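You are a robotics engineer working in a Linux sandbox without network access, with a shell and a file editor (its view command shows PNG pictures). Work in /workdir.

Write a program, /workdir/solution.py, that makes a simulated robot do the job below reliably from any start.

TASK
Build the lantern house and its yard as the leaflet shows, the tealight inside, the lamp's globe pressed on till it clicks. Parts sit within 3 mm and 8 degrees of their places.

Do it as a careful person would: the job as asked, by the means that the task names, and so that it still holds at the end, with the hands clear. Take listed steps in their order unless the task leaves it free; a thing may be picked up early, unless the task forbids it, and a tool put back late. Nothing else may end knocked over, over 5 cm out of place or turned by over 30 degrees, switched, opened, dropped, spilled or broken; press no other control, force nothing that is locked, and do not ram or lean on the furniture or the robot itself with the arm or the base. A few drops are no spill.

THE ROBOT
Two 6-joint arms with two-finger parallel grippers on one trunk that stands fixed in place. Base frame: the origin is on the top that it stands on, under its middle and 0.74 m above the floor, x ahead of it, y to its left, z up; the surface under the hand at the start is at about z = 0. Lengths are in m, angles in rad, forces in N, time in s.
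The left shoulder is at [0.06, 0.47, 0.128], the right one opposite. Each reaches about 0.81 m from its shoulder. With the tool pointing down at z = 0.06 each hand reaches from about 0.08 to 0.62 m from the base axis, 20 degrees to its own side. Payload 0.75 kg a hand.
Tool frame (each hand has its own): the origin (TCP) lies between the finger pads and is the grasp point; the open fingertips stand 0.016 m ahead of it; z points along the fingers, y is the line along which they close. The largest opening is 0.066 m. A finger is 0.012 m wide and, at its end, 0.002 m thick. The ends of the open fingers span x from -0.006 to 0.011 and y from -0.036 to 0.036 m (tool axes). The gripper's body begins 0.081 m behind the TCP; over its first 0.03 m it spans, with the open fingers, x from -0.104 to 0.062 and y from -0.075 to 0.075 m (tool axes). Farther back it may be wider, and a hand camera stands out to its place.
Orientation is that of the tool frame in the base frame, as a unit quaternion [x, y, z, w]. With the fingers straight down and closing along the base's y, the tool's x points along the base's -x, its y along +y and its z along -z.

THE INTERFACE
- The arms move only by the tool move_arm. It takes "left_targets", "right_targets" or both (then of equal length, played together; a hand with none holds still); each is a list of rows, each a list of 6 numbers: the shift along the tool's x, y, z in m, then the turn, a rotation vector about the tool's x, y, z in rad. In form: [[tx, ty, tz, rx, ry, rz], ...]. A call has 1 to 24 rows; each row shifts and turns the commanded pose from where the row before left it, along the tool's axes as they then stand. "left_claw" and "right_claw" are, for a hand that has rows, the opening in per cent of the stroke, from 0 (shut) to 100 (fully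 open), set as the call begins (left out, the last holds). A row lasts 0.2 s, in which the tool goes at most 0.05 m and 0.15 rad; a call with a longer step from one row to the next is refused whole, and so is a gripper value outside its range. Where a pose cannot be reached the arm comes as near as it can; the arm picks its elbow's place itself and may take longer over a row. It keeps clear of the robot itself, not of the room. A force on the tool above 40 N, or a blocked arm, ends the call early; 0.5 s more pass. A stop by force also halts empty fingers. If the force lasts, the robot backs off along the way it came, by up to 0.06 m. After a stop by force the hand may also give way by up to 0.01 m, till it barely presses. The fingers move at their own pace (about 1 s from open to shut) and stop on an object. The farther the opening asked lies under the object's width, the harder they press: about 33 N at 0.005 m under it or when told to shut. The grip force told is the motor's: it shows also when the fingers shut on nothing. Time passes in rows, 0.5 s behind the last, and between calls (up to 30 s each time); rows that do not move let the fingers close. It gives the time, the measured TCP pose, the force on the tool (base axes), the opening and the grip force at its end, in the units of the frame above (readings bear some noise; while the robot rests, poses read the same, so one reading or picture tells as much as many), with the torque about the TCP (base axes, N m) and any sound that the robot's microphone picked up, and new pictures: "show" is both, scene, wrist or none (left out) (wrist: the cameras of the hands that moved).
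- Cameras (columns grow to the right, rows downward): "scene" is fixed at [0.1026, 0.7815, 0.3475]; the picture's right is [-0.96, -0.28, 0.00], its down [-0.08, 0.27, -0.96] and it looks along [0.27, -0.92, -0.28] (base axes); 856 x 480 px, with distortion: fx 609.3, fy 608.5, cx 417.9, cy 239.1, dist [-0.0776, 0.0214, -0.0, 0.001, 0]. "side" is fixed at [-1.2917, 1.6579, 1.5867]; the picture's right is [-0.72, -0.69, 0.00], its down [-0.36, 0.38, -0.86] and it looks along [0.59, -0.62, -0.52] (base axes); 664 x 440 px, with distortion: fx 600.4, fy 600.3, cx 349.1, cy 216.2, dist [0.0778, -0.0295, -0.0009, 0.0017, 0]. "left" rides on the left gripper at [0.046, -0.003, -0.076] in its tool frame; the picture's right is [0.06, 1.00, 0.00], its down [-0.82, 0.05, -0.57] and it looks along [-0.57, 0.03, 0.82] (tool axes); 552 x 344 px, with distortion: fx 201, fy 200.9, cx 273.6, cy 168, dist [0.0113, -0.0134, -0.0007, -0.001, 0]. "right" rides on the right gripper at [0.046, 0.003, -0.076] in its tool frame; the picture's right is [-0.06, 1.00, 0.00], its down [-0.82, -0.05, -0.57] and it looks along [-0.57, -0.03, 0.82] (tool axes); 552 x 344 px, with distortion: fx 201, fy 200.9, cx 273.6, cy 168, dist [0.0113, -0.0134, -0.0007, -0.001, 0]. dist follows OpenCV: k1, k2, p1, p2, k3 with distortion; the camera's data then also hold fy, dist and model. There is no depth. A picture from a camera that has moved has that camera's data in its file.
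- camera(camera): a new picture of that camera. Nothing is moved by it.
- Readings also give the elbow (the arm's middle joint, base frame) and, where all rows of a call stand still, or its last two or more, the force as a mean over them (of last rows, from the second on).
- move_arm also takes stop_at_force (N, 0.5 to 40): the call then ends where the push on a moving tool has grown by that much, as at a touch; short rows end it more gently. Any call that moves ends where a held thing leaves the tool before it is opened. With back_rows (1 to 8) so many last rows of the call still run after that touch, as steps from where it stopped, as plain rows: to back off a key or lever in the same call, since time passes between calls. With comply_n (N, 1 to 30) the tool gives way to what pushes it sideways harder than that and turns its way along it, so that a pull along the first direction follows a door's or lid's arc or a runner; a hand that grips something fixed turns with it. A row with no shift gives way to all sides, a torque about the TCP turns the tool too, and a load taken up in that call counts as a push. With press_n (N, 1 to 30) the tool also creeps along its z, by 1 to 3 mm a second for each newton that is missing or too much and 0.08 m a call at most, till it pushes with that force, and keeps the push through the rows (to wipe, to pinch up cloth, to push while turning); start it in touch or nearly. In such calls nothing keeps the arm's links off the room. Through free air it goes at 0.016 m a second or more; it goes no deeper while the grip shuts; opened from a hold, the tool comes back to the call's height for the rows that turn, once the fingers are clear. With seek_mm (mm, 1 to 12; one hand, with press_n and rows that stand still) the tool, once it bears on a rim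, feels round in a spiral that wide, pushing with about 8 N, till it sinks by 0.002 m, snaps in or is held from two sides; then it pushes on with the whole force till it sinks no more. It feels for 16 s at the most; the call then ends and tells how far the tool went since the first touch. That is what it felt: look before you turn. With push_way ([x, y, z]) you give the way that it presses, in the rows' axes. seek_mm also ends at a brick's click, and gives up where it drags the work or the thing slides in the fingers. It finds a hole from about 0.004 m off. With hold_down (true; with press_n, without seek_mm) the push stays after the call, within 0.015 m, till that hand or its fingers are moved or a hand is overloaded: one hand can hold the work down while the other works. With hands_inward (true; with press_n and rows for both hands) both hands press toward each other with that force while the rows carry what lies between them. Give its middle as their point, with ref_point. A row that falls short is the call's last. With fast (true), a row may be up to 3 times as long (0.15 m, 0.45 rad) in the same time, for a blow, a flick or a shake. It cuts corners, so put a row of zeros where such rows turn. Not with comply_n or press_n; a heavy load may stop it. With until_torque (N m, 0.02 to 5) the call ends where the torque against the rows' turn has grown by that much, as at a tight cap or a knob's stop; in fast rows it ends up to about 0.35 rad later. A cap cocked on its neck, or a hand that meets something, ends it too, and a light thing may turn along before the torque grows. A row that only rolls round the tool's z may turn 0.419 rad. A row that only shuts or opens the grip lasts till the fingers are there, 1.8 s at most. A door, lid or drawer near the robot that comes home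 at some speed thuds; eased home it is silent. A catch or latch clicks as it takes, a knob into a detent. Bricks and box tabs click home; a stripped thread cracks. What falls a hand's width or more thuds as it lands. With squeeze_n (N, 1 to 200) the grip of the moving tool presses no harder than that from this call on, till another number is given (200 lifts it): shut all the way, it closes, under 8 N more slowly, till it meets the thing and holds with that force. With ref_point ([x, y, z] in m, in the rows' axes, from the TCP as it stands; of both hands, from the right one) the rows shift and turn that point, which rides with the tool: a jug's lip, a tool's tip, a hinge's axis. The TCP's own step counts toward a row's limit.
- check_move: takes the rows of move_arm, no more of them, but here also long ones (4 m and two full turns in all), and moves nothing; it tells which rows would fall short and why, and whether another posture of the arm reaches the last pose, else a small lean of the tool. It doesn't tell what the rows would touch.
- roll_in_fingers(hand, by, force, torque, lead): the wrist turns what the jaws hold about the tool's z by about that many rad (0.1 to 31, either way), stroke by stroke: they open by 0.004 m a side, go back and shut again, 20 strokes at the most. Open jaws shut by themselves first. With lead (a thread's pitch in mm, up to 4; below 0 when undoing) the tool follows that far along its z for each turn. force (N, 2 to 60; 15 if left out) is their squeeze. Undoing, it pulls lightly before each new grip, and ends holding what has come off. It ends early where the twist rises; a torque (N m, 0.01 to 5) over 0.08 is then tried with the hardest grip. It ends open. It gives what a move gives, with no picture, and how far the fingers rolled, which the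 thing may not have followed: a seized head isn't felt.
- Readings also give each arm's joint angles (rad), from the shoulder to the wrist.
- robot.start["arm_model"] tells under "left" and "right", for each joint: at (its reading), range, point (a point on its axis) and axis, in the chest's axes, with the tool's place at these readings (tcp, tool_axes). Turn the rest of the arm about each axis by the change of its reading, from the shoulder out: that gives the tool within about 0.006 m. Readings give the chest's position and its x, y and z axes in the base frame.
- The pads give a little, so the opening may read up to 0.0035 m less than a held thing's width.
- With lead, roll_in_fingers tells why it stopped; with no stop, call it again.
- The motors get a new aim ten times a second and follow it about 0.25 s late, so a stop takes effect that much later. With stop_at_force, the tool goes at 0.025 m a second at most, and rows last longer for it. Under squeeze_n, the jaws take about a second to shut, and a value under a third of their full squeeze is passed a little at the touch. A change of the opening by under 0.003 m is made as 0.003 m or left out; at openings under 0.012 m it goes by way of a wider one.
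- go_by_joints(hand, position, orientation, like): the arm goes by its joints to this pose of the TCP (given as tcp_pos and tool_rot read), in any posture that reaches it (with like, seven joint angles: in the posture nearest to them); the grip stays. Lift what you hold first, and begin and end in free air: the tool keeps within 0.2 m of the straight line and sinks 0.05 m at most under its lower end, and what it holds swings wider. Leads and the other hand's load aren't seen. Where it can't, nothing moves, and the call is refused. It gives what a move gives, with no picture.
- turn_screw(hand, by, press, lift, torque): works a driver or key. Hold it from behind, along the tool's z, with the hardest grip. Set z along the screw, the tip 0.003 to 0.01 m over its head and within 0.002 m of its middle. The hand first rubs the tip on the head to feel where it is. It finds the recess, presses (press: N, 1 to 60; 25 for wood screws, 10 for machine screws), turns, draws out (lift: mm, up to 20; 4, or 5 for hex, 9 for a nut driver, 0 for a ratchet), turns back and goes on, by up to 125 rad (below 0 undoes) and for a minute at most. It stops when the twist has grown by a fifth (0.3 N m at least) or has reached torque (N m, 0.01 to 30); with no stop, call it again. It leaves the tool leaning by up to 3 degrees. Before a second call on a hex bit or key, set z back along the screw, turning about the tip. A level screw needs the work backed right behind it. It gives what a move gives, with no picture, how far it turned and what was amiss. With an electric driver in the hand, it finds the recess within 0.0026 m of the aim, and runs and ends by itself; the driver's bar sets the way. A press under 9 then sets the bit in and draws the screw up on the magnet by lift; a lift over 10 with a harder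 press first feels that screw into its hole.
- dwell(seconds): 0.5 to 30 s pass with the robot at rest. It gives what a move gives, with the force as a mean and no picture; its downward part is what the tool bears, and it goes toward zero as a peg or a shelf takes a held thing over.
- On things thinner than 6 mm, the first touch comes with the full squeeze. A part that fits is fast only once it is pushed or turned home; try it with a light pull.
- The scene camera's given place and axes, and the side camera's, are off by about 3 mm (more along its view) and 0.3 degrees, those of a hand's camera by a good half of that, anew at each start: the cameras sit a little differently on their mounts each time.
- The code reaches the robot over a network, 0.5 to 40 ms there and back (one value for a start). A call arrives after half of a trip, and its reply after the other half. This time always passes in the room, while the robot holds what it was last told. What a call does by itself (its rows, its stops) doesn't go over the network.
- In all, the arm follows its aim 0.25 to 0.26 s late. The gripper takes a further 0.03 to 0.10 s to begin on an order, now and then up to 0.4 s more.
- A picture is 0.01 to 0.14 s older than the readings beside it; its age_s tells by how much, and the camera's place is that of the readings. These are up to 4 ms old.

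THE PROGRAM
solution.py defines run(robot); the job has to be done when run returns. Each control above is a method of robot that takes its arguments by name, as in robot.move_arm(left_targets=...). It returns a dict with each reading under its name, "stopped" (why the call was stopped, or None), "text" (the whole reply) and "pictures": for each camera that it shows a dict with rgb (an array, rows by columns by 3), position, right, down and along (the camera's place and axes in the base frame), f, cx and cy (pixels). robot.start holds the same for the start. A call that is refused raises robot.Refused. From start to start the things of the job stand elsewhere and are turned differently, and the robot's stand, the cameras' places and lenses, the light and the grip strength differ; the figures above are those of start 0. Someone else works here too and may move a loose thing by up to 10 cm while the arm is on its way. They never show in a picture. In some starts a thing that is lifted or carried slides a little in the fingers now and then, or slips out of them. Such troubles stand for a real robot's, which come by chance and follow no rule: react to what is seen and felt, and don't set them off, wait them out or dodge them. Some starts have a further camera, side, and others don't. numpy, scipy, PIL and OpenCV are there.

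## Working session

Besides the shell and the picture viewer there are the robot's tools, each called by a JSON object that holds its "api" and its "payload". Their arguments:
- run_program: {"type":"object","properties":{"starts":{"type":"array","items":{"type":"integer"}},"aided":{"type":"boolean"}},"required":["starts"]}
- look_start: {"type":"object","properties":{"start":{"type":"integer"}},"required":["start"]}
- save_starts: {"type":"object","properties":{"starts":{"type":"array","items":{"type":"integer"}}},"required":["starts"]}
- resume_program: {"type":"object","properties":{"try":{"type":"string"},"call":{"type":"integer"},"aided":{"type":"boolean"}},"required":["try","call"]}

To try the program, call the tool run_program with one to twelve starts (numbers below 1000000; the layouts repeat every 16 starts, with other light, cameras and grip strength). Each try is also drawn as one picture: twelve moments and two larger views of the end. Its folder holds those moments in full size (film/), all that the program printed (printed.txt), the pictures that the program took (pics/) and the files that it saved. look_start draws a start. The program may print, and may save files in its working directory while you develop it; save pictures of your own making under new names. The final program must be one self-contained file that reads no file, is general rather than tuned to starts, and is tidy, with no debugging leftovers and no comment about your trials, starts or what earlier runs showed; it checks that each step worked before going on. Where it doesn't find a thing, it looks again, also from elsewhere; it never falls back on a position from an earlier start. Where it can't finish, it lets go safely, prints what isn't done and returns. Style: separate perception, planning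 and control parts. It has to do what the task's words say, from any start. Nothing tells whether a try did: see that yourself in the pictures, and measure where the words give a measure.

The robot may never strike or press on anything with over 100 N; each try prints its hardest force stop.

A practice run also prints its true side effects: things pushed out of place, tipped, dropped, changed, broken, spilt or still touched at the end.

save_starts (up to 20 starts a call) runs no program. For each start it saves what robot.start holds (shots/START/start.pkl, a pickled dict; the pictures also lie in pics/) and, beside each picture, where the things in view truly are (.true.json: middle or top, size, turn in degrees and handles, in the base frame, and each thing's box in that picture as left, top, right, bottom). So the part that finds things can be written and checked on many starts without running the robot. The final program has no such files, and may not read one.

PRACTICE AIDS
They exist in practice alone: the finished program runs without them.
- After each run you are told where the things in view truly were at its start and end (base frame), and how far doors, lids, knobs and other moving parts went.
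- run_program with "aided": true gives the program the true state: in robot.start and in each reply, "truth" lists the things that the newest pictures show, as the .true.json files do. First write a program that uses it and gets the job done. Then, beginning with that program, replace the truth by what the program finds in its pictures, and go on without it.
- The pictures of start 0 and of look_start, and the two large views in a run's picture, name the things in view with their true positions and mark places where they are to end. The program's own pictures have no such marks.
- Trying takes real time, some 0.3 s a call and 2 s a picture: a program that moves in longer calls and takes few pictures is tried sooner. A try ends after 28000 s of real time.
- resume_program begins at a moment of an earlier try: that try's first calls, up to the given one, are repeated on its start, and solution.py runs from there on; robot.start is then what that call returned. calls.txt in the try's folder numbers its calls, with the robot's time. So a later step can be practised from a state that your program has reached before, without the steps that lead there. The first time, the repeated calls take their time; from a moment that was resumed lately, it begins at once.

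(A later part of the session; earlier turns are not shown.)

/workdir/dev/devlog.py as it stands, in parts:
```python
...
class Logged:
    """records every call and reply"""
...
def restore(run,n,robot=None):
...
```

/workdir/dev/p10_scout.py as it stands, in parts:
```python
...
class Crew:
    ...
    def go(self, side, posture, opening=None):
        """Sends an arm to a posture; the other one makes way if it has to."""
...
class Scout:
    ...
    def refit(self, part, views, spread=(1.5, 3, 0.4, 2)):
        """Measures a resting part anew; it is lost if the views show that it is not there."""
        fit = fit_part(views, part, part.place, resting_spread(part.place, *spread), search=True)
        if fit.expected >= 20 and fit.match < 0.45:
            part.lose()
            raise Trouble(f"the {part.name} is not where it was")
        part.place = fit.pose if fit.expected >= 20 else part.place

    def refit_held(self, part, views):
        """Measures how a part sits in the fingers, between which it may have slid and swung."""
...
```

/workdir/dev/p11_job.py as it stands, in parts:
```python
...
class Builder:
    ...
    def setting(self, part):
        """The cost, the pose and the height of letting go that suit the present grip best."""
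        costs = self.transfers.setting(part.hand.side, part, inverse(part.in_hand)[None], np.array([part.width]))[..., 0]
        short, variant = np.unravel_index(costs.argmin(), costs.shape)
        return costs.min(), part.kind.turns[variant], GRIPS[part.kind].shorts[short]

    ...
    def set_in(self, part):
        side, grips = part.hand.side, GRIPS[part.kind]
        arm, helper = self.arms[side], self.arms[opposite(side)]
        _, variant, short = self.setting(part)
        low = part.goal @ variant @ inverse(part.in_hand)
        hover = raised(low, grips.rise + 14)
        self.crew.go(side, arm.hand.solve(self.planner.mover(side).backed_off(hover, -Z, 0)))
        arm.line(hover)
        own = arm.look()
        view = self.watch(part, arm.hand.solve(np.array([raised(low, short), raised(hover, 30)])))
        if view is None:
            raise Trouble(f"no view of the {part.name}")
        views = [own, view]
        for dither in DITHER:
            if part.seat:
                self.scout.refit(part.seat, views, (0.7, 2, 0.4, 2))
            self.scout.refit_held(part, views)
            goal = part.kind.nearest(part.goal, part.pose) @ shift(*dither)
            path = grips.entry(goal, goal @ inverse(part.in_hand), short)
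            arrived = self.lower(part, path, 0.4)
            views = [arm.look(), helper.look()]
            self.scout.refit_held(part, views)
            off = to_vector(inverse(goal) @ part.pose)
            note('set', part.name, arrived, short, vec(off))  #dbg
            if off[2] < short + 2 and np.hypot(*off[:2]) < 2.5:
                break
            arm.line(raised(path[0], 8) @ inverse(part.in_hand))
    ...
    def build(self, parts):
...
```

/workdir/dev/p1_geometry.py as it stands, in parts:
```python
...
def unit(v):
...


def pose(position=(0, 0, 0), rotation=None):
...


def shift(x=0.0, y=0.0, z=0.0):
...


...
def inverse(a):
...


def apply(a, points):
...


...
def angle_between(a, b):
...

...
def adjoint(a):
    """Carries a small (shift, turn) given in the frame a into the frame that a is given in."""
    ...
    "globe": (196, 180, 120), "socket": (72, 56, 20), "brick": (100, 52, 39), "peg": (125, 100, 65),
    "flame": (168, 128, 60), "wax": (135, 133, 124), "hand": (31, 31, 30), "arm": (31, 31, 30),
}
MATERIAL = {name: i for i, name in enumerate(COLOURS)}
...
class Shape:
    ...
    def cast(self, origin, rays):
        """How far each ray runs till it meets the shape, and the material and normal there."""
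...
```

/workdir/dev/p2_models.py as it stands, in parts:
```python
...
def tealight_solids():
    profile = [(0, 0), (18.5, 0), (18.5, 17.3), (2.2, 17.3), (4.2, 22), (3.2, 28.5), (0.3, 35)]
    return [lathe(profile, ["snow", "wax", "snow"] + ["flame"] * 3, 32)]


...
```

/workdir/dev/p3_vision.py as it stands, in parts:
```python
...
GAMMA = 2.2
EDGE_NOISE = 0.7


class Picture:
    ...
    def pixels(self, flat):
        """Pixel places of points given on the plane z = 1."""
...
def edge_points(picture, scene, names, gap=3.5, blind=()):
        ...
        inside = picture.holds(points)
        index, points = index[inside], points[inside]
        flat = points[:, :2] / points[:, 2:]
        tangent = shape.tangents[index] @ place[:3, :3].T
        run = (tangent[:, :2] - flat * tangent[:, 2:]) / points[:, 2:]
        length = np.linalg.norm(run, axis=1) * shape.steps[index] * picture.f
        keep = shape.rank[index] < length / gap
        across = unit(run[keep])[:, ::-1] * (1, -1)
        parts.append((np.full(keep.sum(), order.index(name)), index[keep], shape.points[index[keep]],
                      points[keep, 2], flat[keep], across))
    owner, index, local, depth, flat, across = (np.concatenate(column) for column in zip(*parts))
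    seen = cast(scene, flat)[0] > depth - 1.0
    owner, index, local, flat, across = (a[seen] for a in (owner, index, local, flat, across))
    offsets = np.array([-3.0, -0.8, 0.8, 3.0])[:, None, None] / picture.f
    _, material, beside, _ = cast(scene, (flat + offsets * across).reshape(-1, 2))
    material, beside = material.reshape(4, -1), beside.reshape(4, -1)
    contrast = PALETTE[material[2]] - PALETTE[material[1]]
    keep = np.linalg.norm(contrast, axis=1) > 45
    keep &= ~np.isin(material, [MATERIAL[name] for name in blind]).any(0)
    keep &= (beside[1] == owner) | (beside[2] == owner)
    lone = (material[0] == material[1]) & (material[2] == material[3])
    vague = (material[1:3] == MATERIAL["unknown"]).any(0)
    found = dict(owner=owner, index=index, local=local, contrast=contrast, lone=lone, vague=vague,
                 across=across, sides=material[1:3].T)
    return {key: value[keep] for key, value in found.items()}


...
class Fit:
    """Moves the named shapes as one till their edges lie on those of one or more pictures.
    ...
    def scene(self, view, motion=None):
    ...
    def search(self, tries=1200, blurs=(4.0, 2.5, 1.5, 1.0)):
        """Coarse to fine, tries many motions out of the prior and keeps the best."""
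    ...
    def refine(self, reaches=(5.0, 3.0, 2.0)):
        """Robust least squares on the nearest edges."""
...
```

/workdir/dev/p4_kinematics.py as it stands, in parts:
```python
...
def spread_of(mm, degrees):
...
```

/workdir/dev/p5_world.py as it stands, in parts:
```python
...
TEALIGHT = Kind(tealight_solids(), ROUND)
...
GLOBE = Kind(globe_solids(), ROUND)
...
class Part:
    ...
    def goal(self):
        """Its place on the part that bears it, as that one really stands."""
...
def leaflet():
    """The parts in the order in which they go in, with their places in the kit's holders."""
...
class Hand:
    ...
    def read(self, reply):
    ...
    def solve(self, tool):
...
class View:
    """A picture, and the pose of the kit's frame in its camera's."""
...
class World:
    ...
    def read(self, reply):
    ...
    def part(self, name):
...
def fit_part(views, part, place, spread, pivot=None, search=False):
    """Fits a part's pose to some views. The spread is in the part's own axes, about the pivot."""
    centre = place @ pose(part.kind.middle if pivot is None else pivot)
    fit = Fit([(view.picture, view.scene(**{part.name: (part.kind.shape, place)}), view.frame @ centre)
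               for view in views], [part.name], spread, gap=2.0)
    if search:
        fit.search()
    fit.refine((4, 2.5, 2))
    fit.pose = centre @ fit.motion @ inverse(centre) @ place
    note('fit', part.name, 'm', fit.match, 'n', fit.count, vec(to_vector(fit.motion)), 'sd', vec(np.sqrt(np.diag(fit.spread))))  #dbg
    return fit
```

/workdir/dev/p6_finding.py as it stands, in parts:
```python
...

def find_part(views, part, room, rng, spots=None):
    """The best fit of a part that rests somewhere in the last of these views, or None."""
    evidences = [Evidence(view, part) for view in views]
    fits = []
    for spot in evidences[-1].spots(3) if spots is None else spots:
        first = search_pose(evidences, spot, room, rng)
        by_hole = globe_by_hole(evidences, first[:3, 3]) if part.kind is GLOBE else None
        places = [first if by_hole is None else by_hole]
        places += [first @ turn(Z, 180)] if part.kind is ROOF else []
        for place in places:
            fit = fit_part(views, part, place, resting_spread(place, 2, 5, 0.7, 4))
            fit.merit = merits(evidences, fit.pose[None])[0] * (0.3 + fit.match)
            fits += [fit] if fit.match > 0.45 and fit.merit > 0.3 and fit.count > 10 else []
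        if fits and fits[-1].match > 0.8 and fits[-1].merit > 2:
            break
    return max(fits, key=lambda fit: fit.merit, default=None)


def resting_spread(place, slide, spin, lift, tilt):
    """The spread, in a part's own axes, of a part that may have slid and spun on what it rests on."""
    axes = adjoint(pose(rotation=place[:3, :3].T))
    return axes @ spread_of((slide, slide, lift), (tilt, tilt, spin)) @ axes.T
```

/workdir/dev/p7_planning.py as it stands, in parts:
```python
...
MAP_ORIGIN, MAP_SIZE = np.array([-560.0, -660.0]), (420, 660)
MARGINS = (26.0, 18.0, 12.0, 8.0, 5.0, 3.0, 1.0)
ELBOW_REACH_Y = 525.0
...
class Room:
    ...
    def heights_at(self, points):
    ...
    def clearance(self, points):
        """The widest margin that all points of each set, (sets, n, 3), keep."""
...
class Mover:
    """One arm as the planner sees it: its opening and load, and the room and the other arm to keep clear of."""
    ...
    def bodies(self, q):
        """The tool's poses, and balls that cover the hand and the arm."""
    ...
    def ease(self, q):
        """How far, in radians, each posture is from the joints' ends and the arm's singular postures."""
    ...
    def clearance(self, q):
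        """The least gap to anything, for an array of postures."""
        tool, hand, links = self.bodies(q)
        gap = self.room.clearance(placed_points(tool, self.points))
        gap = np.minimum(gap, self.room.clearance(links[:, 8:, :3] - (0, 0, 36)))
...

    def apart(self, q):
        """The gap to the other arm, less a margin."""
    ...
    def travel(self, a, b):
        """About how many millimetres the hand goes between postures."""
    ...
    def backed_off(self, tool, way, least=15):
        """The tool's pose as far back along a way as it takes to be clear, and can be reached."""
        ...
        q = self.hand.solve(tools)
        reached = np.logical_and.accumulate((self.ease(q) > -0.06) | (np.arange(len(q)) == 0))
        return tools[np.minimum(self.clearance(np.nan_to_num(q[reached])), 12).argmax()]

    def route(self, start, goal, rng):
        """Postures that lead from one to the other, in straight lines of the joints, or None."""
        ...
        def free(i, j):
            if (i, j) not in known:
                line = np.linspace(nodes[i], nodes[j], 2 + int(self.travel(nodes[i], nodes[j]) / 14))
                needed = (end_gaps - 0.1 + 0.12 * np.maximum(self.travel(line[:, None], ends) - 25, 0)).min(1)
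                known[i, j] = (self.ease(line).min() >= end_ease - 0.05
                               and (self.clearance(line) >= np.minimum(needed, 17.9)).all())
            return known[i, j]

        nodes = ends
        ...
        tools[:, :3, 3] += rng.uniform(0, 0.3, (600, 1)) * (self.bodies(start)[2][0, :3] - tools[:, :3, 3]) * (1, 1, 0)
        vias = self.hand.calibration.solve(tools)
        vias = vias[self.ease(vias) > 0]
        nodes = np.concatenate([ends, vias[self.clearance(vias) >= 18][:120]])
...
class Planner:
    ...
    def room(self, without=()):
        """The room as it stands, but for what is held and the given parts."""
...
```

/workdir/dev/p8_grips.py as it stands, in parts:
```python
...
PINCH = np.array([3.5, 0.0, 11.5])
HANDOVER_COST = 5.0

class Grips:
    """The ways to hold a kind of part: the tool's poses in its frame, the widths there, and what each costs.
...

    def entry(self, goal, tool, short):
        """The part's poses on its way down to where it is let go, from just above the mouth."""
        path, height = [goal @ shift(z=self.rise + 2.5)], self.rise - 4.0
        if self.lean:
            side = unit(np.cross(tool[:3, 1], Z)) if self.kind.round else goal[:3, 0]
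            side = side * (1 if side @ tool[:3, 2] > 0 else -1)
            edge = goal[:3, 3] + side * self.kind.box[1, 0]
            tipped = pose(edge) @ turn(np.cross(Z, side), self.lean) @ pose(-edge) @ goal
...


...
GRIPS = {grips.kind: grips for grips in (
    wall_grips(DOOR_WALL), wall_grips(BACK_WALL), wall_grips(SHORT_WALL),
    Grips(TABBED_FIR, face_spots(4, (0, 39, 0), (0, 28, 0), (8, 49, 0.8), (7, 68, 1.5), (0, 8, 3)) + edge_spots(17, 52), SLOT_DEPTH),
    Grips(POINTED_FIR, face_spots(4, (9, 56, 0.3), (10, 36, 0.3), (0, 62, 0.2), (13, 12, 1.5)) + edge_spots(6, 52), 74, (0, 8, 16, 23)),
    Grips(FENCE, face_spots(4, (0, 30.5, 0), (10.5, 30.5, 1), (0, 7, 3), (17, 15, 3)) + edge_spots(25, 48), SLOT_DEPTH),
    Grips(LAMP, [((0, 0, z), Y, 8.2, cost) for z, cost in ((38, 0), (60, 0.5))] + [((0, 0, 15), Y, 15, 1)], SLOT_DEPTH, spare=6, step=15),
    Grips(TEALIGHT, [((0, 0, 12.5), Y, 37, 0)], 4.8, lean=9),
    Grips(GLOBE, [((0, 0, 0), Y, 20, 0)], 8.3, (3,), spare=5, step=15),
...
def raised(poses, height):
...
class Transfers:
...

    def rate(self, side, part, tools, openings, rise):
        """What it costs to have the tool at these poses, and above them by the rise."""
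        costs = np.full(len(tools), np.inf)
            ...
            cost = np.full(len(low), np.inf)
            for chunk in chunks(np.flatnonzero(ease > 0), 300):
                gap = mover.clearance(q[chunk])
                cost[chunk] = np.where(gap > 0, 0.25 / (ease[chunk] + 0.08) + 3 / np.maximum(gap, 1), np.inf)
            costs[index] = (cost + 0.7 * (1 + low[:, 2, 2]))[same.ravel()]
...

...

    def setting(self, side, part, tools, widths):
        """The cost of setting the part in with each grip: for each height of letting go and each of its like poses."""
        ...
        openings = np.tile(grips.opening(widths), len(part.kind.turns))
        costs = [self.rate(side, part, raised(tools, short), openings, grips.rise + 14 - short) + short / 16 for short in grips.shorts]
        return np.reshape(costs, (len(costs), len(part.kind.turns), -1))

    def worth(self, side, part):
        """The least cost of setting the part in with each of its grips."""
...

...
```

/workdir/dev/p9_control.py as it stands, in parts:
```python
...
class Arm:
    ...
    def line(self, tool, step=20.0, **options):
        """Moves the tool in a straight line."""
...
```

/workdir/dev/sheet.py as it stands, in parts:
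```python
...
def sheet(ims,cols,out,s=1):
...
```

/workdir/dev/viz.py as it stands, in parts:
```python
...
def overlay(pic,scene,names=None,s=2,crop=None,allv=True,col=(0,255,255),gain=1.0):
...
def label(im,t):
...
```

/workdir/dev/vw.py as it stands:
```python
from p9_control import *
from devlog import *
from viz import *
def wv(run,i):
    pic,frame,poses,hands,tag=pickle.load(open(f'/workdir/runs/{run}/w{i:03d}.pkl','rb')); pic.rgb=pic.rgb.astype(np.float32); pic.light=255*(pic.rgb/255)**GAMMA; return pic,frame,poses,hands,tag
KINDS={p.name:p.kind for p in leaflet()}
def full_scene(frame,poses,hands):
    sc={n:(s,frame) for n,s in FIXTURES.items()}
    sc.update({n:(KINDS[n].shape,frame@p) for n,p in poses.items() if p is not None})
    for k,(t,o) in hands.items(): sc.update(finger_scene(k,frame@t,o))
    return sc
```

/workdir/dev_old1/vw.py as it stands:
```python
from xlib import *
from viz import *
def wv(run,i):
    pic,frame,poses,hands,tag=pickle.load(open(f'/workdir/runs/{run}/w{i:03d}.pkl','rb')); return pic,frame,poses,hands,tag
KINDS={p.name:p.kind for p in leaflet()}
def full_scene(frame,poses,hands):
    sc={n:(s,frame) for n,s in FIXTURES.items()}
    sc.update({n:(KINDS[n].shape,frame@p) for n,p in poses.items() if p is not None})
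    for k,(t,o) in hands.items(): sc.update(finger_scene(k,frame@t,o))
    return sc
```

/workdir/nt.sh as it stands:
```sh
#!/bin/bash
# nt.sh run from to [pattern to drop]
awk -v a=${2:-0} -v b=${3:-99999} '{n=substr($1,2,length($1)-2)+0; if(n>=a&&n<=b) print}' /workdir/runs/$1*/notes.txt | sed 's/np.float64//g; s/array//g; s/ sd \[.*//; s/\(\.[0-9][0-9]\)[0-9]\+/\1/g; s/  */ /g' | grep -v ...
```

```bash
cd /workdir/dev; cat > ed.py <<'E'
def rep(f,a,b,n=1):
    s=open(f).read()
    assert s.count(a)>=1,(f,a[:60])
    assert n==0 or s.count(a)==n,(f,a[:60],s.count(a))
    open(f,'w').write(s.replace(a,b))
E
python - <<'E'
from ed import rep
f='p7_planning.py'
rep(f,"MARGINS = (26.0, 18.0, 12.0, 8.0, 5.0, 3.0, 1.0)","MARGINS = (26.0, 18.0, 12.0, 8.0, 5.0, 3.0, 1.0, 0.0)")
rep(f,"""        tool, hand, links = self.bodies(q)
        gap = self.room""","""        q = np.nan_to_num(q)
        tool, hand, links = self.bodies(q)
        gap = self.room""")
rep(f,"""        reached = np.logical_and.accumulate((self.ease(q) > -0.06) | (np.arange(len(q)) == 0))
        return tools[np.minimum(self.clearance(np.nan_to_num(q[reached])), 12).argmax()]""",
"""        reached = np.logical_and.accumulate((self.ease(q) > 0) | (np.arange(len(q)) == 0))
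        return tools[np.minimum(self.clearance(q[reached]), 12).argmax()]""")
rep(f,"""        vias = self.hand.calibration.solve(tools)
""","""        lifted = [end - (0, angle, 0, 0, 0, 0) for end in ends for angle in (0.06, 0.1, 0.15, 0.22, 0.3)]
        vias = np.concatenate([lifted, self.hand.calibration.solve(tools)])
""")
f='p8_grips.py'
rep(f,"""    def entry(self, goal, tool, short):
        \"\"\"The part's poses on its way down to where it is let go, from just above the mouth.\"\"\"
        path, height = [goal @ shift(z=self.rise + 2.5)], self.rise - 4.0
        if self.lean:
            side = unit(np.cross(tool[:3, 1], Z)) if self.kind.round else goal[:3, 0]
            side = side * (1 if side @ tool[:3, 2] > 0 else -1)
""","""    def entry(self, goal, short, tip=0):
        \"\"\"The part's poses on its way down to where it is let go. It may tip one way (1) or the other (-1).\"\"\"
        path, height = [goal @ shift(z=self.rise + 2.5)], self.rise - 4.0
        if self.lean and tip:
            side = tip * goal[:3, 0]
""")
rep(f,"Grips(TEALIGHT, [((0, 0, 12.5), Y, 37, 0)], 4.8, lean=9),","Grips(TEALIGHT, [((0, 0, 16), Y, 37, 0)], 4.8, (0, 2), step=3.75),")
rep(f,"""    def rate(self, side, part, tools, openings, rise):
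        \"\"\"What it costs to have the tool at these poses, and above them by the rise.\"\"\"""",
"""    def rate(self, side, part, tools, openings, rise, slack=0):
        \"\"\"What it costs to have the tool at these poses, and above them by the rise; slack allows close shaves.\"\"\"""")
rep(f,"""np.flatnonzero(ease > 0), 300):""","""np.flatnonzero(ease > -0.06 * slack), 300):""")
rep(f,"""np.where(gap > 0, 0.25 / (ease[chunk] + 0.08) + 3 / np.maximum(gap, 1), np.inf)""","""np.where(gap > -slack, 0.25 / (ease[chunk] + 0.08) + 3 / np.maximum(gap, 0.5), np.inf)""")
rep(f,"def setting(self, side, part, tools, widths):","def setting(self, side, part, tools, widths, slack=0):")
rep(f,"""        costs = [self.rate(side, part, raised(tools, short), openings, grips.rise + 14 - short) + short / 16 for short in grips.shorts]""",
"""        costs = [self.rate(side, part, raised(tools, short), openings, grips.rise + HOVER - short, slack) + short / 16
                 for short in grips.shorts]""")
rep(f,"HANDOVER_COST = 5.0","HOVER, HANDOVER_COST = 12.0, 5.0")
rep(f,"""    def worth(self, side, part):""","""    def entry(self, part, goal, short):
        \"\"\"The way down into its place that suits the arm which holds a part.\"\"\"
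        mover = Mover(part.hand, self.planner.room([part]), part.hand.opening)

        def merit(path):
            q = part.hand.solve(np.array(path[:4]) @ inverse(part.in_hand))
            return min(mover.ease(q).min() + 0.06, 0.03 * mover.clearance(q).min())

        tipped = max((GRIPS[part.kind].entry(goal, short, tip) for tip in (1, -1)), key=merit)
        return tipped if merit(tipped) > 0 else GRIPS[part.kind].entry(goal, short)

    def worth(self, side, part):""")
f='p11_job.py'
rep(f,"np.array([part.width]))[..., 0]","np.array([part.width]), 1)[..., 0]")
rep(f,"grips.rise + 14)","grips.rise + HOVER)")
rep(f,"grips.entry(goal, goal @ inverse(part.in_hand), short)","self.transfers.entry(part, goal, short)")
rep(f,"arm.hand.solve(np.array([raised(low, short), raised(hover, 30)]))","[arm.hand.solve(raised(low, short))]")
f='p6_finding.py'
rep(f,"""            fit = fit_part(views, part, place, resting_spread(place, 2, 5, 0.7, 4))
""","""            fit = fit_resting(views, part, place, room, (2, 5, 0.7, 4))
""")
s=open(f).read()
i=s.index("def resting_spread"); s=s[:i].rstrip()+"\n"
new='''def resting_spread(place, slide, spin, lift, tilt):
    """The spread, in a part's own axes, of a part that may have slid and spun on what it rests on."""
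    axes = adjoint(pose(rotation=place[:3, :3].T))
    return axes @ spread_of((slide, slide, lift), (tilt, tilt, spin)) @ axes.T


def levelled(kind, place, room):
    """The pose set level on the even surface that bears it, if it is nearly so, or None."""
    axis = np.abs(place[2, :3]).argmax()
    up, middle = place[:3, axis] * np.sign(place[2, axis]), pose(apply(place, kind.middle))
    if angle_between(up, Z) > 8 or axis != (1 if kind.flat else 2):
        return None
    level = middle @ pose(rotation=Rotation.align_vectors([Z], [up])[0].as_matrix()) @ inverse(middle) @ place
    points = apply(level, kind.rim)
    foot = points[points[:, 2] < points[:, 2].min() + 0.5]
    heights = room.heights_at(foot)
    drop = foot[:, 2].min() - heights.max()
    return shift(z=-drop) @ level if abs(drop) < 2.5 and np.mean(heights > heights.max() - 0.5) > 0.7 else None


def fit_resting(views, part, place, room, spread, search=False):
    """Fits a part that rests in the room, held level where it stands on an even surface."""
    fit = fit_part(views, part, place, resting_spread(place, *spread), search=search)
    level = None if part.kind is GLOBE else levelled(part.kind, fit.pose, room)
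    if level is None:
        return fit
    even = fit_part(views, part, level, resting_spread(level, 1, 2, 0.2, 0.2))
    return even if even.match > 0.85 * fit.match else fit


'''
i=s.index("def find_part"); s=s[:i]+new+s[i:]
open(f,'w').write(s)
rep('p10_scout.py',"fit = fit_part(views, part, part.place, resting_spread(part.place, *spread), search=True)","fit = fit_resting(views, part, part.place, self.planner.room([part]), spread, True)")
E
cat > ../solution.py <<'E'
import sys; sys.path.insert(0,'/workdir/dev')
from p11_job import *
def run(robot):
    robot=Logged(robot); b=restore('014_start0',18,robot); b.planner.rooms={}
    b.build(b.world.parts[:3])
E
python -c "import p11_job"; tail -3 ../runs/014_start0/calls.txt | cut -c1-200; sed -n 17,20p ../runs/014_start0/calls.txt | cut -c1-150
```

```text
31 109.0 s move_arm
32 110.4 s move_arm
33 116.2 s move_arm
17 55.5 s move_arm
18 56.2 s move_arm
19 84.9 s move_arm
20 85.6 s move_arm
```

{"api": "resume_program", "payload": {"try": "014_start0", "call": 18}}

```text
start 0: the program ran to its end; ended at 88 s after 13 calls; force stops 0; side effects: house light is still touched; picture: runs/015_start0/film.png
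truly, at the start (base frame, m): battery tealight middle [0.277, -0.23, 0.027], turned -68.0 degrees; door wall middle [0.264, 0.286, 0.041], turned -90.0 degrees; two window wall middle [0.332, 0.286, 0.041], turned -90.0 degrees; short wall middle [0.4, 0.286, 0.041], turned -90.0 degrees; short wall middle [0.468, 0.286, 0.041], turned -90.0 degrees; picket fence middle [0.264, 0.176, 0.031], turned -90.0 degrees; picket fence middle [0.332, 0.176, 0.031], turned -90.0 degrees; picket fence middle [0.4, 0.176, 0.031], turned -90.0 degrees; tabbed fir half middle [0.334, -0.249, 0.052], turned -90.0 degrees; pointed fir half middle [0.334, -0.354, 0.049], turned -90.0 degrees; tabbed fir half middle [0.402, -0.249, 0.052], turned -90.0 degrees; pointed fir half middle [0.402, -0.354, 0.049], turned -90.0 degrees; tabbed fir half middle [0.47, -0.249, 0.052], turned -90.0 degrees; pointed fir half middle [0.47, -0.354, 0.049], turned -90.0 degrees; lamp post middle [0.254, -0.294, 0.052], turned -90.0 degrees; snowy roof middle [0.129, -0.15, 0.033], turned 173.0 degrees
truly, at the end (base frame, m): battery tealight middle [0.276, -0.232, 0.05], turned -68.0 degrees; door wall middle [0.264, 0.286, 0.041], turned -90.0 degrees; two window wall middle [0.332, 0.286, 0.041], turned -90.0 degrees; short wall middle [0.4, 0.286, 0.041], turned -90.0 degrees; short wall middle [0.468, 0.286, 0.041], turned -90.0 degrees; picket fence middle [0.264, 0.176, 0.031], turned -90.0 degrees; picket fence middle [0.332, 0.176, 0.031], turned -90.0 degrees; picket fence middle [0.4, 0.176, 0.031], turned -90.0 degrees; tabbed fir half middle [0.334, -0.249, 0.052], turned -90.0 degrees; pointed fir half middle [0.334, -0.354, 0.049], turned -90.0 degrees; tabbed fir half middle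 [0.402, -0.249, 0.052], turned -90.0 degrees; pointed fir half middle [0.402, -0.354, 0.049], turned -90.0 degrees; tabbed fir half middle [0.47, -0.249, 0.052], turned -90.0 degrees; pointed fir half middle [0.47, -0.354, 0.049], turned -90.0 degrees; lamp post middle [0.254, -0.294, 0.052], turned -90.0 degrees; snowy roof middle [0.129, -0.15, 0.033], turned 173.0 degrees
```

```bash
cd /workdir; ./nt.sh 015
```

```text
[18] ===== tealight 0s
[20] view 0 right m 0.92 n 352 [0.04, -0.16, 0.29, -0.14, 0.06, 0.06]
[22] view 1 right m 0.94 n 262 [1.16, 0.14, -0.11, 0.05, -0.0, 0.07]
[22] fit tealight m 0.77 n 267 [-0.88, -0.56, -0.47, -3.67, -1.04, -1.55]
[22] fit tealight m 0.76 n 264 [-0.33, 0.06, 0.13, -0.06, -0.27, -0.42]
[22] find tealight ((2.29), 0.75, 264, ([-145.27, -195.45, 26.63]), ([-0., 0., 1.]))
[22] plan tealight right 2.62 direct 2.62 [ 0. -0. 16.] [-0.07 -0.11 -0.99]
[25] view 2 right m 0.70 n 121 [0.28, 0.06, 0.45, 0.12, 0.06, 0.11]
[25] fit tealight m 0.83 n 126 [0.68, 0.86, 0.93, -1.31, 1.41, 0.44]
[25] fit tealight m 0.83 n 128 [-0.12, -0.3, 0.16, -0.04, 0.05, 0.26]
[27] miss [0.86 0.6 0.14]
[28] miss [ 1.48 -0.13 -0.04]
[29] miss [-0.18 0.86 0.35]
[30] closed tealight 36.20 37
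[31] TROUBLE no clear way for the right arm
[31] ===== trouble 43s
[31] TROUBLE no clear way for the right arm
[31] ===== trouble 47s
```

```bash
cd /workdir/dev; cat > t11.py <<'E'
from p11_job import *
from devlog import *
b=restore('015_start0',31); w=b.world
part=w.parts[0]; h=w.hands['right']
c,variant,short=b.setting(part); print(c,short)
low=part.goal@variant@inverse(part.in_hand); hover=raised(low,16.8); m=b.planner.mover('right')
T=m.backed_off(hover,-Z,0); print(T,h.tool); q=h.solve(T); print(q,h.q,m.clearance(np.array([q,h.q])),m.ease(np.array([q,h.q])),m.apart(q))
for k in (0,0.02,0.04,0.06,0.1,0.15,0.22,0.3):
    qq=np.array([q,h.q])-(0,k,0,0,0,0); print(k,m.clearance(qq),m.ease(qq),m.travel(qq[0],q))
print(m.route(h.q,q,b.planner.rng))
E
python t11.py
```

```text
2.3031413362068824 2
[[-0.01 -1.    0.01 32.2 ]
 [-0.99  0.01  0.13  2.3 ]
 [-0.13 -0.01 -0.99 74.42]
 [ 0.    0.    0.    1.  ]] [[   0.98   -0.13   -0.13 -147.66]
 [  -0.13   -0.99    0.02 -197.73]
 [  -0.13    0.     -0.99   59.79]
 [   0.      0.      0.      1.  ]]
[ 0.82  0.92  0.61  0.04  1.54 -0.78] [ 0.78  0.1   2.04  0.07  1.11 -2.32] [12. 12.] [0.11 0.65] 194.26111484692223
0 [12. 12.] [0.11 0.65] 0.0
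0.02 [12. 12.] [0.11 0.63] 9.000000000000007
0.04 [12. 18.] [0.11 0.61] 18.000000000000014
0.06 [12. 18.] [0.11 0.59] 27.000000000000025
0.1 [12. 18.] [0.11 0.55] 44.99999999999999
0.15 [26. 26.] [0.11 0.5 ] 67.50000000000001
0.22 [26. 26.] [0.11 0.43] 98.99999999999999
0.3 [26. 26.] [0.11 0.35] 135.00000000000003
None
```

```bash
cd /workdir/dev; python - <<'E'
from ed import rep
f='p7_planning.py'
rep(f,"""                needed = (end_gaps - 0.1 + 0.12 * np.maximum(self.travel(line[:, None], ends) - 25, 0)).min(1)
                known[i, j] = (self.ease(line).min() >= end_ease - 0.05
                               and (self.clearance(line) >= np.minimum(needed, 17.9)).all())
""","""                away = np.maximum(self.travel(line[:, None], ends) - 25, 0)
                needed = np.minimum((end_gaps - 0.1 + 0.12 * away - np.minimum(0.1 * away, 5)).min(1), 17.9)
                known[i, j] = self.ease(line).min() >= end_ease - 0.05 and (self.clearance(line) >= needed).all()
""")
rep(f,"needed = np.minimum((end_gaps - 0.1 + 0.12 * away - np.minimum(0.1 * away, 5)).min(1), 17.9)","needed = np.minimum((end_gaps - 0.1 + 0.12 * away).min(1), 17.9)")
rep(f,"""                away = np.maximum(self.travel(line[:, None], ends) - 25, 0)
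""","""                away = np.maximum(self.travel(line[:, None], ends) - 15 - 5 * np.clip(end_gaps, 3, 12), 0)
""")
E
python t11.py | tail -1; sed -i "s/restore('014_start0',18,robot)/restore('015_start0',31,robot)/" ../solution.py
```

```text
[array([ 0.89,  0.45,  1.23,  0.12,  1.53, -1.51]), array([ 0.82,  0.77,  0.61,  0.04,  1.54, -0.78]), array([ 0.82,  0.92,  0.61,  0.04,  1.54, -0.78])]
```

```bash
cd /workdir; head -3 runs/015_start0/calls.txt; tail -2 runs/015_start0/calls.txt
```

```text
1 17.8 s move_arm
2 20.2 s move_arm
3 20.9 s move_arm
30 86.3 s move_arm
31 87.6 s move_arm
```

{"api": "resume_program", "payload": {"try": "015_start0", "call": 31}}

```text
start 0: the program ran to its end; ended at 113 s after 12 calls; force stops 0; side effects: house light is still touched; picture: runs/016_start0/film.png
truly, at the start (base frame, m): battery tealight middle [0.277, -0.23, 0.027], turned -68.0 degrees; door wall middle [0.264, 0.286, 0.041], turned -90.0 degrees; two window wall middle [0.332, 0.286, 0.041], turned -90.0 degrees; short wall middle [0.4, 0.286, 0.041], turned -90.0 degrees; short wall middle [0.468, 0.286, 0.041], turned -90.0 degrees; picket fence middle [0.264, 0.176, 0.031], turned -90.0 degrees; picket fence middle [0.332, 0.176, 0.031], turned -90.0 degrees; picket fence middle [0.4, 0.176, 0.031], turned -90.0 degrees; tabbed fir half middle [0.334, -0.249, 0.052], turned -90.0 degrees; pointed fir half middle [0.334, -0.354, 0.049], turned -90.0 degrees; tabbed fir half middle [0.402, -0.249, 0.052], turned -90.0 degrees; pointed fir half middle [0.402, -0.354, 0.049], turned -90.0 degrees; tabbed fir half middle [0.47, -0.249, 0.052], turned -90.0 degrees; pointed fir half middle [0.47, -0.354, 0.049], turned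 -90.0 degrees; lamp post middle [0.254, -0.294, 0.052], turned -90.0 degrees; snowy roof middle [0.129, -0.15, 0.033], turned 173.0 degrees
truly, at the end (base frame, m): battery tealight middle [0.456, -0.033, 0.06], turned -151.0 degrees; door wall middle [0.264, 0.286, 0.041], turned -90.0 degrees; two window wall middle [0.332, 0.286, 0.041], turned -90.0 degrees; short wall middle [0.4, 0.286, 0.041], turned -90.0 degrees; short wall middle [0.468, 0.286, 0.041], turned -90.0 degrees; picket fence middle [0.264, 0.176, 0.031], turned -90.0 degrees; picket fence middle [0.332, 0.176, 0.031], turned -90.0 degrees; picket fence middle [0.4, 0.176, 0.031], turned -90.0 degrees; tabbed fir half middle [0.334, -0.249, 0.052], turned -90.0 degrees; pointed fir half middle [0.334, -0.354, 0.049], turned -90.0 degrees; tabbed fir half middle [0.402, -0.249, 0.052], turned -90.0 degrees; pointed fir half middle [0.402, -0.354, 0.049], turned -90.0 degrees; tabbed fir half middle [0.47, -0.249, 0.052], turned -90.0 degrees; pointed fir half middle [0.47, -0.354, 0.049], turned -90.0 degrees; lamp post middle [0.254, -0.294, 0.052], turned -90.0 degrees; snowy roof middle [0.129, -0.15, 0.033], turned 173.0 degrees
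```

```bash
cd /workdir; ./nt.sh 016
```

```text
[31] ===== tealight 0s
[34] view 0 right m 0.66 n 539 [-0.5, 0.73, 0.15, -0.0, 0.04, -0.03]
[36] view 1 left m 0.76 n 447 [-0.01, -0.08, -0.29, -0.14, 0.21, 0.17]
[36] fit tealight m 0.35 n 55 [1.55, 2.49, -4.93, -5.04, 3.83, 0.05]
[36] TROUBLE the tealight was not seen in the fingers
[36] ===== trouble 21s
[41] view 2 right m 0.68 n 538 [-0.0, 0.27, 0.21, 0.01, -0.1, -0.05]
[43] view 3 left m 0.84 n 487 [-0.28, -0.13, -0.01, 0.05, -0.01, 0.09]
[43] fit tealight m 0.37 n 65 [0.8, 2.38, -10.6, 0.63, 0.61, -0.03]
[43] TROUBLE the tealight was not seen in the fingers
[43] ===== trouble 41s
```

```bash
cd /workdir/dev; cat > ov.py <<'E'
"""ov.py run 'ids' part [half-size px] [cols]: crops round a part with its believed pose drawn, and plain"""
from vw import *
import sys,glob
run=glob.glob('../runs/%s*'%sys.argv[1]); run=[r for r in run if r.endswith(sys.argv[1]) or len(run)==1][0].split('/')[-1]
name=sys.argv[3]; H=float(sys.argv[4]) if len(sys.argv)>4 else 70; ims=[]
for i in eval(sys.argv[2]):
    pic,fr,poses,hands,tag=wv(run,i); sc=full_scene(fr,poses,hands)
    P=poses[name] if poses[name] is not None else next(p for p in leaflet() if p.name==name).wanted
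    c=apply(fr@P,KINDS[name].middle); u=pic.pixels(c[:2]/c[2]); crop=(u[0]-H,u[1]-H,u[0]+H,u[1]+H)
    for names in ([],[n for n in (name,'plate') if n in sc]):
        ims.append(label(cv2.resize(overlay(pic,sc,names,160/H,crop),(320,320)),'%d %s'%(i,tag)))
sheet(ims,int(sys.argv[5]) if len(sys.argv)>5 else 4,'../v/a.png')
E
python ov.py 016 "range(4)" tealight 70
```

```text
(no output)
```

View /workdir/v/a.png

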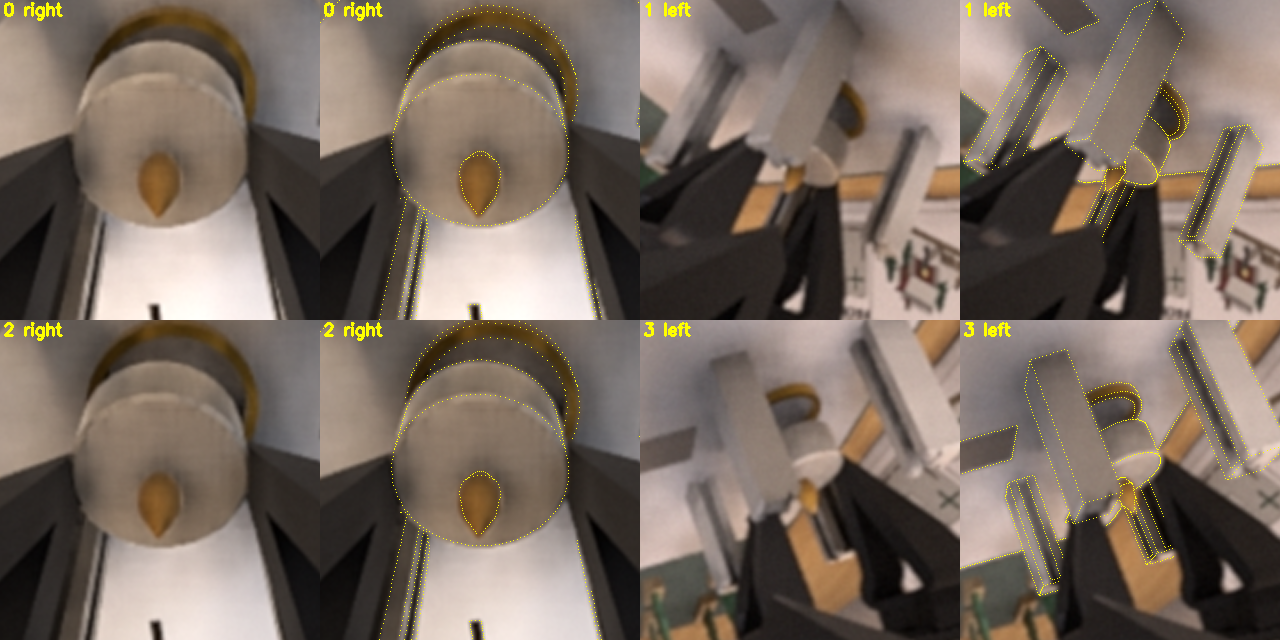

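```bash
cd /workdir/dev; python - <<'E'
from ed import rep
rep('p1_geometry.py','''"flame": (168, 128, 60), "wax": (135, 133, 124), "hand"''','''"flame": (168, 128, 60), "wax": (135, 133, 124), "cup": (204, 206, 204), "hand"''')
rep('p2_models.py','["snow", "wax", "snow"] + ["flame"] * 3','["cup", "wax", "cup"] + ["flame"] * 3')
f='p3_vision.py'
rep(f,"""    keep = np.linalg.norm(contrast, axis=1) > 45
""","""    faint = np.isin(material[1:3], PALE).all(0) & np.isin(material[1:3], PALE[:2]).any(0) & (material[1] != material[2])
    contrast[faint] = 30
    keep = np.linalg.norm(contrast, axis=1) > 45
""")
rep(f,"""    vague = (material[1:3] == MATERIAL["unknown"]).any(0)
    found = dict(owner=owner, index=index, local=local, contrast=contrast, lone=lone, vague=vague,
                 across=across, sides=material[1:3].T)""","""    vague = faint | (material[1:3] == MATERIAL["unknown"]).any(0)
    found = dict(owner=owner, local=local, contrast=contrast, lone=lone, vague=vague, across=across)""")
rep(f,"""        parts.append((np.full(keep.sum(), order.index(name)), index[keep], shape.points[index[keep]],
                      points[keep, 2], flat[keep], across))
    owner, index, local, depth, flat, across = (np.concatenate(column) for column in zip(*parts))
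    seen = cast(scene, flat)[0] > depth - 1.0
    owner, index, local, flat, across = (a[seen] for a in (owner, index, local, flat, across))""",
"""        parts.append((np.full(keep.sum(), order.index(name)), shape.points[index[keep]], points[keep, 2], flat[keep], across))
    owner, local, depth, flat, across = (np.concatenate(column) for column in zip(*parts))
    seen = cast(scene, flat)[0] > depth - 1.0
    owner, local, flat, across = (a[seen] for a in (owner, local, flat, across))""")
rep(f,"EDGE_NOISE = 0.7\n","""EDGE_NOISE = 0.7
PALE = [MATERIAL[name] for name in ("wax", "cup", "snow", "post")]
""")
f='p5_world.py'
rep(f,"""    fit = Fit([(view.picture, view.scene(**{part.name: (part.kind.shape, place)}), view.frame @ centre)
               for view in views], [part.name], spread, gap=2.0)
    if search:
        fit.search()
    fit.refine((4, 2.5, 2))
""","""    seen = [(view.picture, view.scene(**{part.name: (part.kind.shape, place)}), view.frame @ centre) for view in views]
    fit = Fit(seen, [part.name], spread, gap=2.0).refine((4, 2.5, 2))
    if search and fit.match < 0.8:
        wide = Fit(seen, [part.name], spread, gap=2.0).search().refine((4, 2.5, 2))
        fit = wide if wide.count > 1.1 * fit.count and wide.match > fit.match else fit
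""")
E
cat > t11.py <<'E'
from p11_job import *
from devlog import *
from vw import wv, full_scene
import p5_world; p5_world.note=print
def mk(run,i):
    pic,fr,poses,hands,tag=wv(run,i)
    return View(pic,fr,{k:(s,inverse(fr)@p) for k,(s,p) in full_scene(fr,poses,hands).items()})
if __name__=='__main__':
  b=restore('016_start0',36); part=b.world.parts[0]
  for ids in ((0,),(0,1)):
    h=part.in_hand; b.scout.refit_held(part,[mk('016_start0',i) for i in ids]); part.in_hand=h
E
python t11.py
```

```text
fit tealight m 0.8722222222222222 n 157 [0.1, 0.18, 1.16, -1.03, 0.25, -0.17] sd [0.13, 0.15, 0.34, 0.47, 0.45, 1.77]
fit tealight m 0.8153153153153153 n 181 [0.03, 0.11, 0.98, -1.03, 0.21, -0.04] sd [0.11, 0.12, 0.24, 0.46, 0.43, 1.76]
```

```bash
cd /workdir; sed -i "s/parts\[:3\]/parts[:5]/" solution.py
```

```text
(no output)
```

{"api": "resume_program", "payload": {"try": "015_start0", "call": 31}}

```text
start 0: the program ran to its end; ended at 367 s after 176 calls; force stops 1, the hardest at 40 N; side effects: house back is still touched; house light does not stay where it was left; house front does not stay where it was left; picture: runs/017_start0/film.png
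truly, at the start (base frame, m): battery tealight middle [0.277, -0.23, 0.027], turned -68.0 degrees; door wall middle [0.264, 0.286, 0.041], turned -90.0 degrees; two window wall middle [0.332, 0.286, 0.041], turned -90.0 degrees; short wall middle [0.4, 0.286, 0.041], turned -90.0 degrees; short wall middle [0.468, 0.286, 0.041], turned -90.0 degrees; picket fence middle [0.264, 0.176, 0.031], turned -90.0 degrees; picket fence middle [0.332, 0.176, 0.031], turned -90.0 degrees; picket fence middle [0.4, 0.176, 0.031], turned -90.0 degrees; tabbed fir half middle [0.334, -0.249, 0.052], turned -90.0 degrees; pointed fir half middle [0.334, -0.354, 0.049], turned -90.0 degrees; tabbed fir half middle [0.402, -0.249, 0.052], turned -90.0 degrees; pointed fir half middle [0.402, -0.354, 0.049], turned -90.0 degrees; tabbed fir half middle [0.47, -0.249, 0.052], turned -90.0 degrees; pointed fir half middle [0.47, -0.354, 0.049], turned -90.0 degrees; lamp post middle [0.254, -0.294, 0.052], turned -90.0 degrees; snowy roof middle [0.129, -0.15, 0.033], turned 173.0 degrees
truly, at the end (base frame, m): battery tealight middle [0.46, -0.042, 0.099], turned -148.0 degrees; door wall middle [0.428, -0.042, 0.112], turned 90.0 degrees; two window wall middle [0.491, -0.041, 0.129], turned 90.0 degrees; short wall middle [0.4, 0.286, 0.041], turned -90.0 degrees; short wall middle [0.468, 0.286, 0.041], turned -90.0 degrees; picket fence middle [0.264, 0.176, 0.031], turned -90.0 degrees; picket fence middle [0.332, 0.176, 0.031], turned -90.0 degrees; picket fence middle [0.4, 0.176, 0.031], turned -90.0 degrees; tabbed fir half middle [0.334, -0.249, 0.052], turned -90.0 degrees; pointed fir half middle [0.334, -0.354, 0.049], turned -90.0 degrees; tabbed fir half middle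 [0.402, -0.249, 0.052], turned -90.0 degrees; pointed fir half middle [0.402, -0.354, 0.049], turned -90.0 degrees; tabbed fir half middle [0.47, -0.249, 0.052], turned -90.0 degrees; pointed fir half middle [0.47, -0.354, 0.049], turned -90.0 degrees; lamp post middle [0.254, -0.294, 0.052], turned -90.0 degrees; snowy roof middle [0.129, -0.15, 0.033], turned 173.0 degrees
```

```bash
cd /workdir; ./nt.sh 017 0 999 "view"
```

```text
[31] ===== tealight 0s
[36] fit tealight m 0.82 n 182 [0.14, 0.19, 0.88, -1.13, 0.07, -0.18]
[37] miss [ 4.06 -0.46 6.12]
[38] miss [-1.68 1.44 -1.7 ]
[39] miss [ 0.68 -0.43 -0.39]
[40] miss [-0.53 -0. -1.41]
[41] miss [-0.22 0.58 0.81]
[42] miss [ 0.29 -0.13 -0.59]
[44] fit tealight m 0.79 n 169 [-0.04, 0.18, 0.48, -0.15, 0.99, -0.27]
[44] set tealight True 2 [-0.4, 0.52, 6.5, 0.08, 1.63, -0.31]
[47] fit tealight m 0.82 n 168 [0.13, 0.11, -0.63, -0.8, -0.71, 0.01]
[48] miss [ 0.1 -1.27 -3.4 ]
[49] miss [-0.24 0.34 0.99]
[50] miss [-0.31 0.15 2.6 ]
[51] miss [ 0.32 0.67 -1.1 ]
[52] miss [-0.38 -0.2 -2.31]
[53] miss [0.37 0.34 0.79]
[55] fit tealight m 0.77 n 165 [-0.07, -0.13, 0.28, 0.49, 0.61, -0.1]
[55] set tealight True 2 [-0.95, 0.25, 8.28, 0.86, 0.84, -0.05]
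[58] fit tealight m 0.83 n 170 [0.08, 0.02, -0.11, -0.37, -0.8, -0.3]
[59] miss [ 1.36 -1.3 -2.03]
[60] miss [-1.19 1.12 -1.14]
[61] miss [-0.24 0.55 0.27]
[62] miss [-0.24 0.15 0.57]
[64] fit tealight m 0.83 n 176 [-0.23, 0.3, -0.33, 0.4, 0.57, -0.16]
[64] set tealight True 2 [-0.52, 0.02, 7.95, 0.78, 0.79, -0.11]
[67] fit tealight m 0.80 n 165 [0.23, -0.38, 0.15, -0.36, -0.5, -0.16]
[68] miss [-0.5 -1.22 -6.09]
[69] miss [1.42 1.15 8.26]
[70] miss [-0.19 -0.44 -0.07]
[72] fit tealight m 0.87 n 184 [-0.08, 0.15, 0.22, 0.32, 0.37, -0.06]
[72] set tealight True 2 [0.14, 0.55, 7.86, 0.75, 0.12, -0.11]
[75] fit tealight m 0.80 n 165 [-0.04, -0.11, -0.3, -0.28, -0.33, -0.01]
[76] miss [-0.72 0.47 1.06]
[77] miss [1.1 0.13 3.14]
[78] miss [-0.35 -0.12 -2.07]
[79] miss [-0.64 -0.42 -0.6 ]
[80] miss [0.12 0.19 1.02]
[82] fit tealight m 0.84 n 179 [-0.03, 0.02, 0.48, 0.1, 0.38, -0.19]
[82] set tealight True 2 [-0.51, 0.78, 7.56, 0.46, 0.57, -0.17]
[85] fit tealight m 0.76 n 159 [0.4, 0.36, 0.19, 0.52, -0.19, -0.14]
[86] miss [-0.94 0.34 0.21]
[87] miss [0.9 1.15 4.33]
[88] miss [-0.6 0.67 -1.38]
[89] miss [-0.36 0.71 -0.18]
[90] miss [ 0.01 -0.23 0.32]
[92] fit tealight m 0.85 n 179 [-0.21, -0.35, -0.61, -0.46, 0.64, 0.01]
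[92] set tealight True 2 [-0.82, -0.09, 7.47, -0.47, 0.81, 0.09]
[95] TROUBLE the tealight did not go in
[95] ===== trouble 130s
[102] fit tealight m 0.78 n 178 [0.27, 0.24, 0.09, -0.24, -0.71, -0.08]
[103] miss [ 3.4 -0.57 -2.13]
[104] miss [-0.26 0.78 1.76]
[105] miss [-0.16 0.48 1.86]
[106] miss [-0.44 -0.7 -1.65]
[107] miss [1.2 1.02 4.58]
[108] miss [-0.23 0.5 -1.92]
[109] miss [-0.24 0.7 0.88]
[110] miss [-0.66 -1.21 -3.33]
[112] fit tealight m 0.70 n 149 [-0.63, -0.29, -0.21, -0.19, 0.02, -0.15]
[112] set tealight True 2 [-0.11, 0.62, 3.76, 0.07, 0.04, -0.07]
[116] fit tealight m 0.81 n 133 [0.36, -0.02, -0.27, -0.15, 0.86, 0.1]
[116] RESULT tealight [0.11 0.27 0.87]
[116] ===== wall 1 168s
[116] plan wall 1 left 2.00 direct 2.00 [ 0. 0. 52.] [ 0.5 -0. -0.87]
[118] fit wall 1 m 0.69 n 128 [-0.29, -0.37, 0.07, -0.43, -0.19, -0.09]
[120] miss [0.59 0.01 0.58]
[121] miss [ 0.89 -0.09 0.37]
[122] miss [-0.21 0.06 0.04]
[123] closed wall 1 3.80 5.00
[132] fit wall 1 m 0.92 n 467 [0.2, 0.02, 0.25, -0.47, 0.34, -0.2]
[133] miss [ -0.16 0.62 -10.2 ]
[134] miss [ 0.13 -0.19 1.06]
[135] miss [ 0.19 -0.6 1.35]
[136] miss [ 0.55 -0.22 0.43]
[137] miss [-0.28 -0.22 3.08]
[138] miss [-0.7 1.35 -2.48]
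[139] miss [ 0.89 -0.5 4.44]
[140] miss [ 0.25 0.29 -0.98]
[141] lower 90.15 [-1.03 -1.34 0.24]
[142] lower 90.15 [-0.83 -1.11 0.94]
[143] lower 83.50 [-0.44 0.22 2.52]
[144] lower 78.00 [-0.33 -0.45 2.31]
[145] lower 72.00 [-0.66 -0.47 2.5 ]
[146] lower 66.00 [-0.73 -0.36 0.95]
[147] lower 60.00 [-1. -0.48 0.22]
[148] lower 54.00 [-0.99 -0.44 1.23]
[149] lower 48.00 [-0.77 -0.38 1.03]
[150] lower 42.00 [-0.45 -0.42 2.42]
[151] lower 36.00 [-0.17 -0.63 2.71]
[152] lower 30.00 [-0.26 -0.48 2.3 ]
[153] lower 24.00 [-0.83 -0.9 1.49]
[155] fit wall 1 m 0.57 n 114 [0.38, 0.64, 0.15, 0.13, 1.24, -0.0]
[155] set wall 1 True 0 [0.07, -0.15, 0.59, -0.12, 1.27, -0.07]
[159] fit wall 1 m 0.67 n 195 [0.49, 0.01, 0.25, 0.45, -0.08, 0.03]
[159] RESULT wall 1 [0.59 0.25 0.46]
[159] ===== wall 2 242s
[159] plan wall 2 left 3.04 direct 3.04 [ 0. 0. 56.] [ 0.71 0. -0.71]
[161] fit wall 2 m 0.59 n 64 [0.03, 0.15, -0.01, -0.21, -0.14, -0.33]
[163] miss [ 0.32 -1.91 -0.28]
[164] miss [ 0.56 0.69 -0.76]
[165] miss [ 0.25 -0.16 -0.53]
[166] closed wall 2 3.80 5.00
[173] fit wall 2 m 0.91 n 311 [-0.12, 1.12, -0.06, 0.03, 0.47, 0.59]
[174] miss [-0.24 -0.2 -9.84]
[175] miss [ 0.17 -0.44 3.86]
[176] miss [0.71 0.4 4.75]
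[177] miss [-0.62 -0.25 -0.7 ]
[178] miss [ 0.17 -0.26 0.64]
[179] lower 90.15 [-0.91 -0.27 0.54]
[180] lower 90.15 [-0.97 -0.83 0.26]
[181] lower 83.50 [0.28 0.07 1.33]
[182] lower 78.00 [ 0.05 0.06 -0.23]
[183] lower 71.57 [-0.22 -0.13 -0.65]
[184] lower 65.14 [ 0.09 0.04 -0.17]
[185] lower 58.71 [-0.14 -0.1 1.34]
[186] lower 52.29 [ 0.02 0.1 -0.19]
[187] lower 45.86 [ 0.05 -0.37 0.4 ]
[188] lower 39.43 [-0.25 0.04 -1.33]
[189] lower 33.00 [-0.23 -0.07 -0.95]
[191] fit wall 2 m 0.88 n 91 [-0.14, -0.36, 0.02, 0.82, -0.36, -0.42]
[191] set wall 2 True 8 [0.14, 0.17, 6.07, 0.41, -0.23, -0.18]
[195] fit wall 2 m 0.70 n 142 [-0.28, 1.07, -1.13, -2.62, 1.98, 4.22]
[195] RESULT wall 2 [1.4 1.08 5.35]
[195] TROUBLE the wall 2 does not sit right
[195] ===== trouble 305s
[195] plan wall 2 right 2.72 direct 2.72 [ 0. 0. 52.] [-0.5 0. -0.87]
[198] fit wall 2 m 0.63 n 85 [-1.78, -2.73, -0.04, -1.44, 0.29, -3.8]
[200] miss [ 1.75 0.02 -5.64]
[201] miss [0.71 0.17 3.47]
[202] miss [0.41 0.09 1.44]
[203] miss [0.15 0.01 1.54]
[204] closed wall 2 4.10 5.00
[206] stops so far: 1, the hardest at 40 N stopped in row 3 (right hand): the force on the tool passed its limit at 40 N (the readings are from after the stop); the commanded pose is now the measured 
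[206] TROUBLE the right arm was stopped: stopped in row 3 (right hand): the force on the tool passed its limit at 40 N (the readings are from after the stop); the commanded pose is now the measured on
[206] ===== trouble 330s
[207] stops so far: 1, the hardest at 40 N
```

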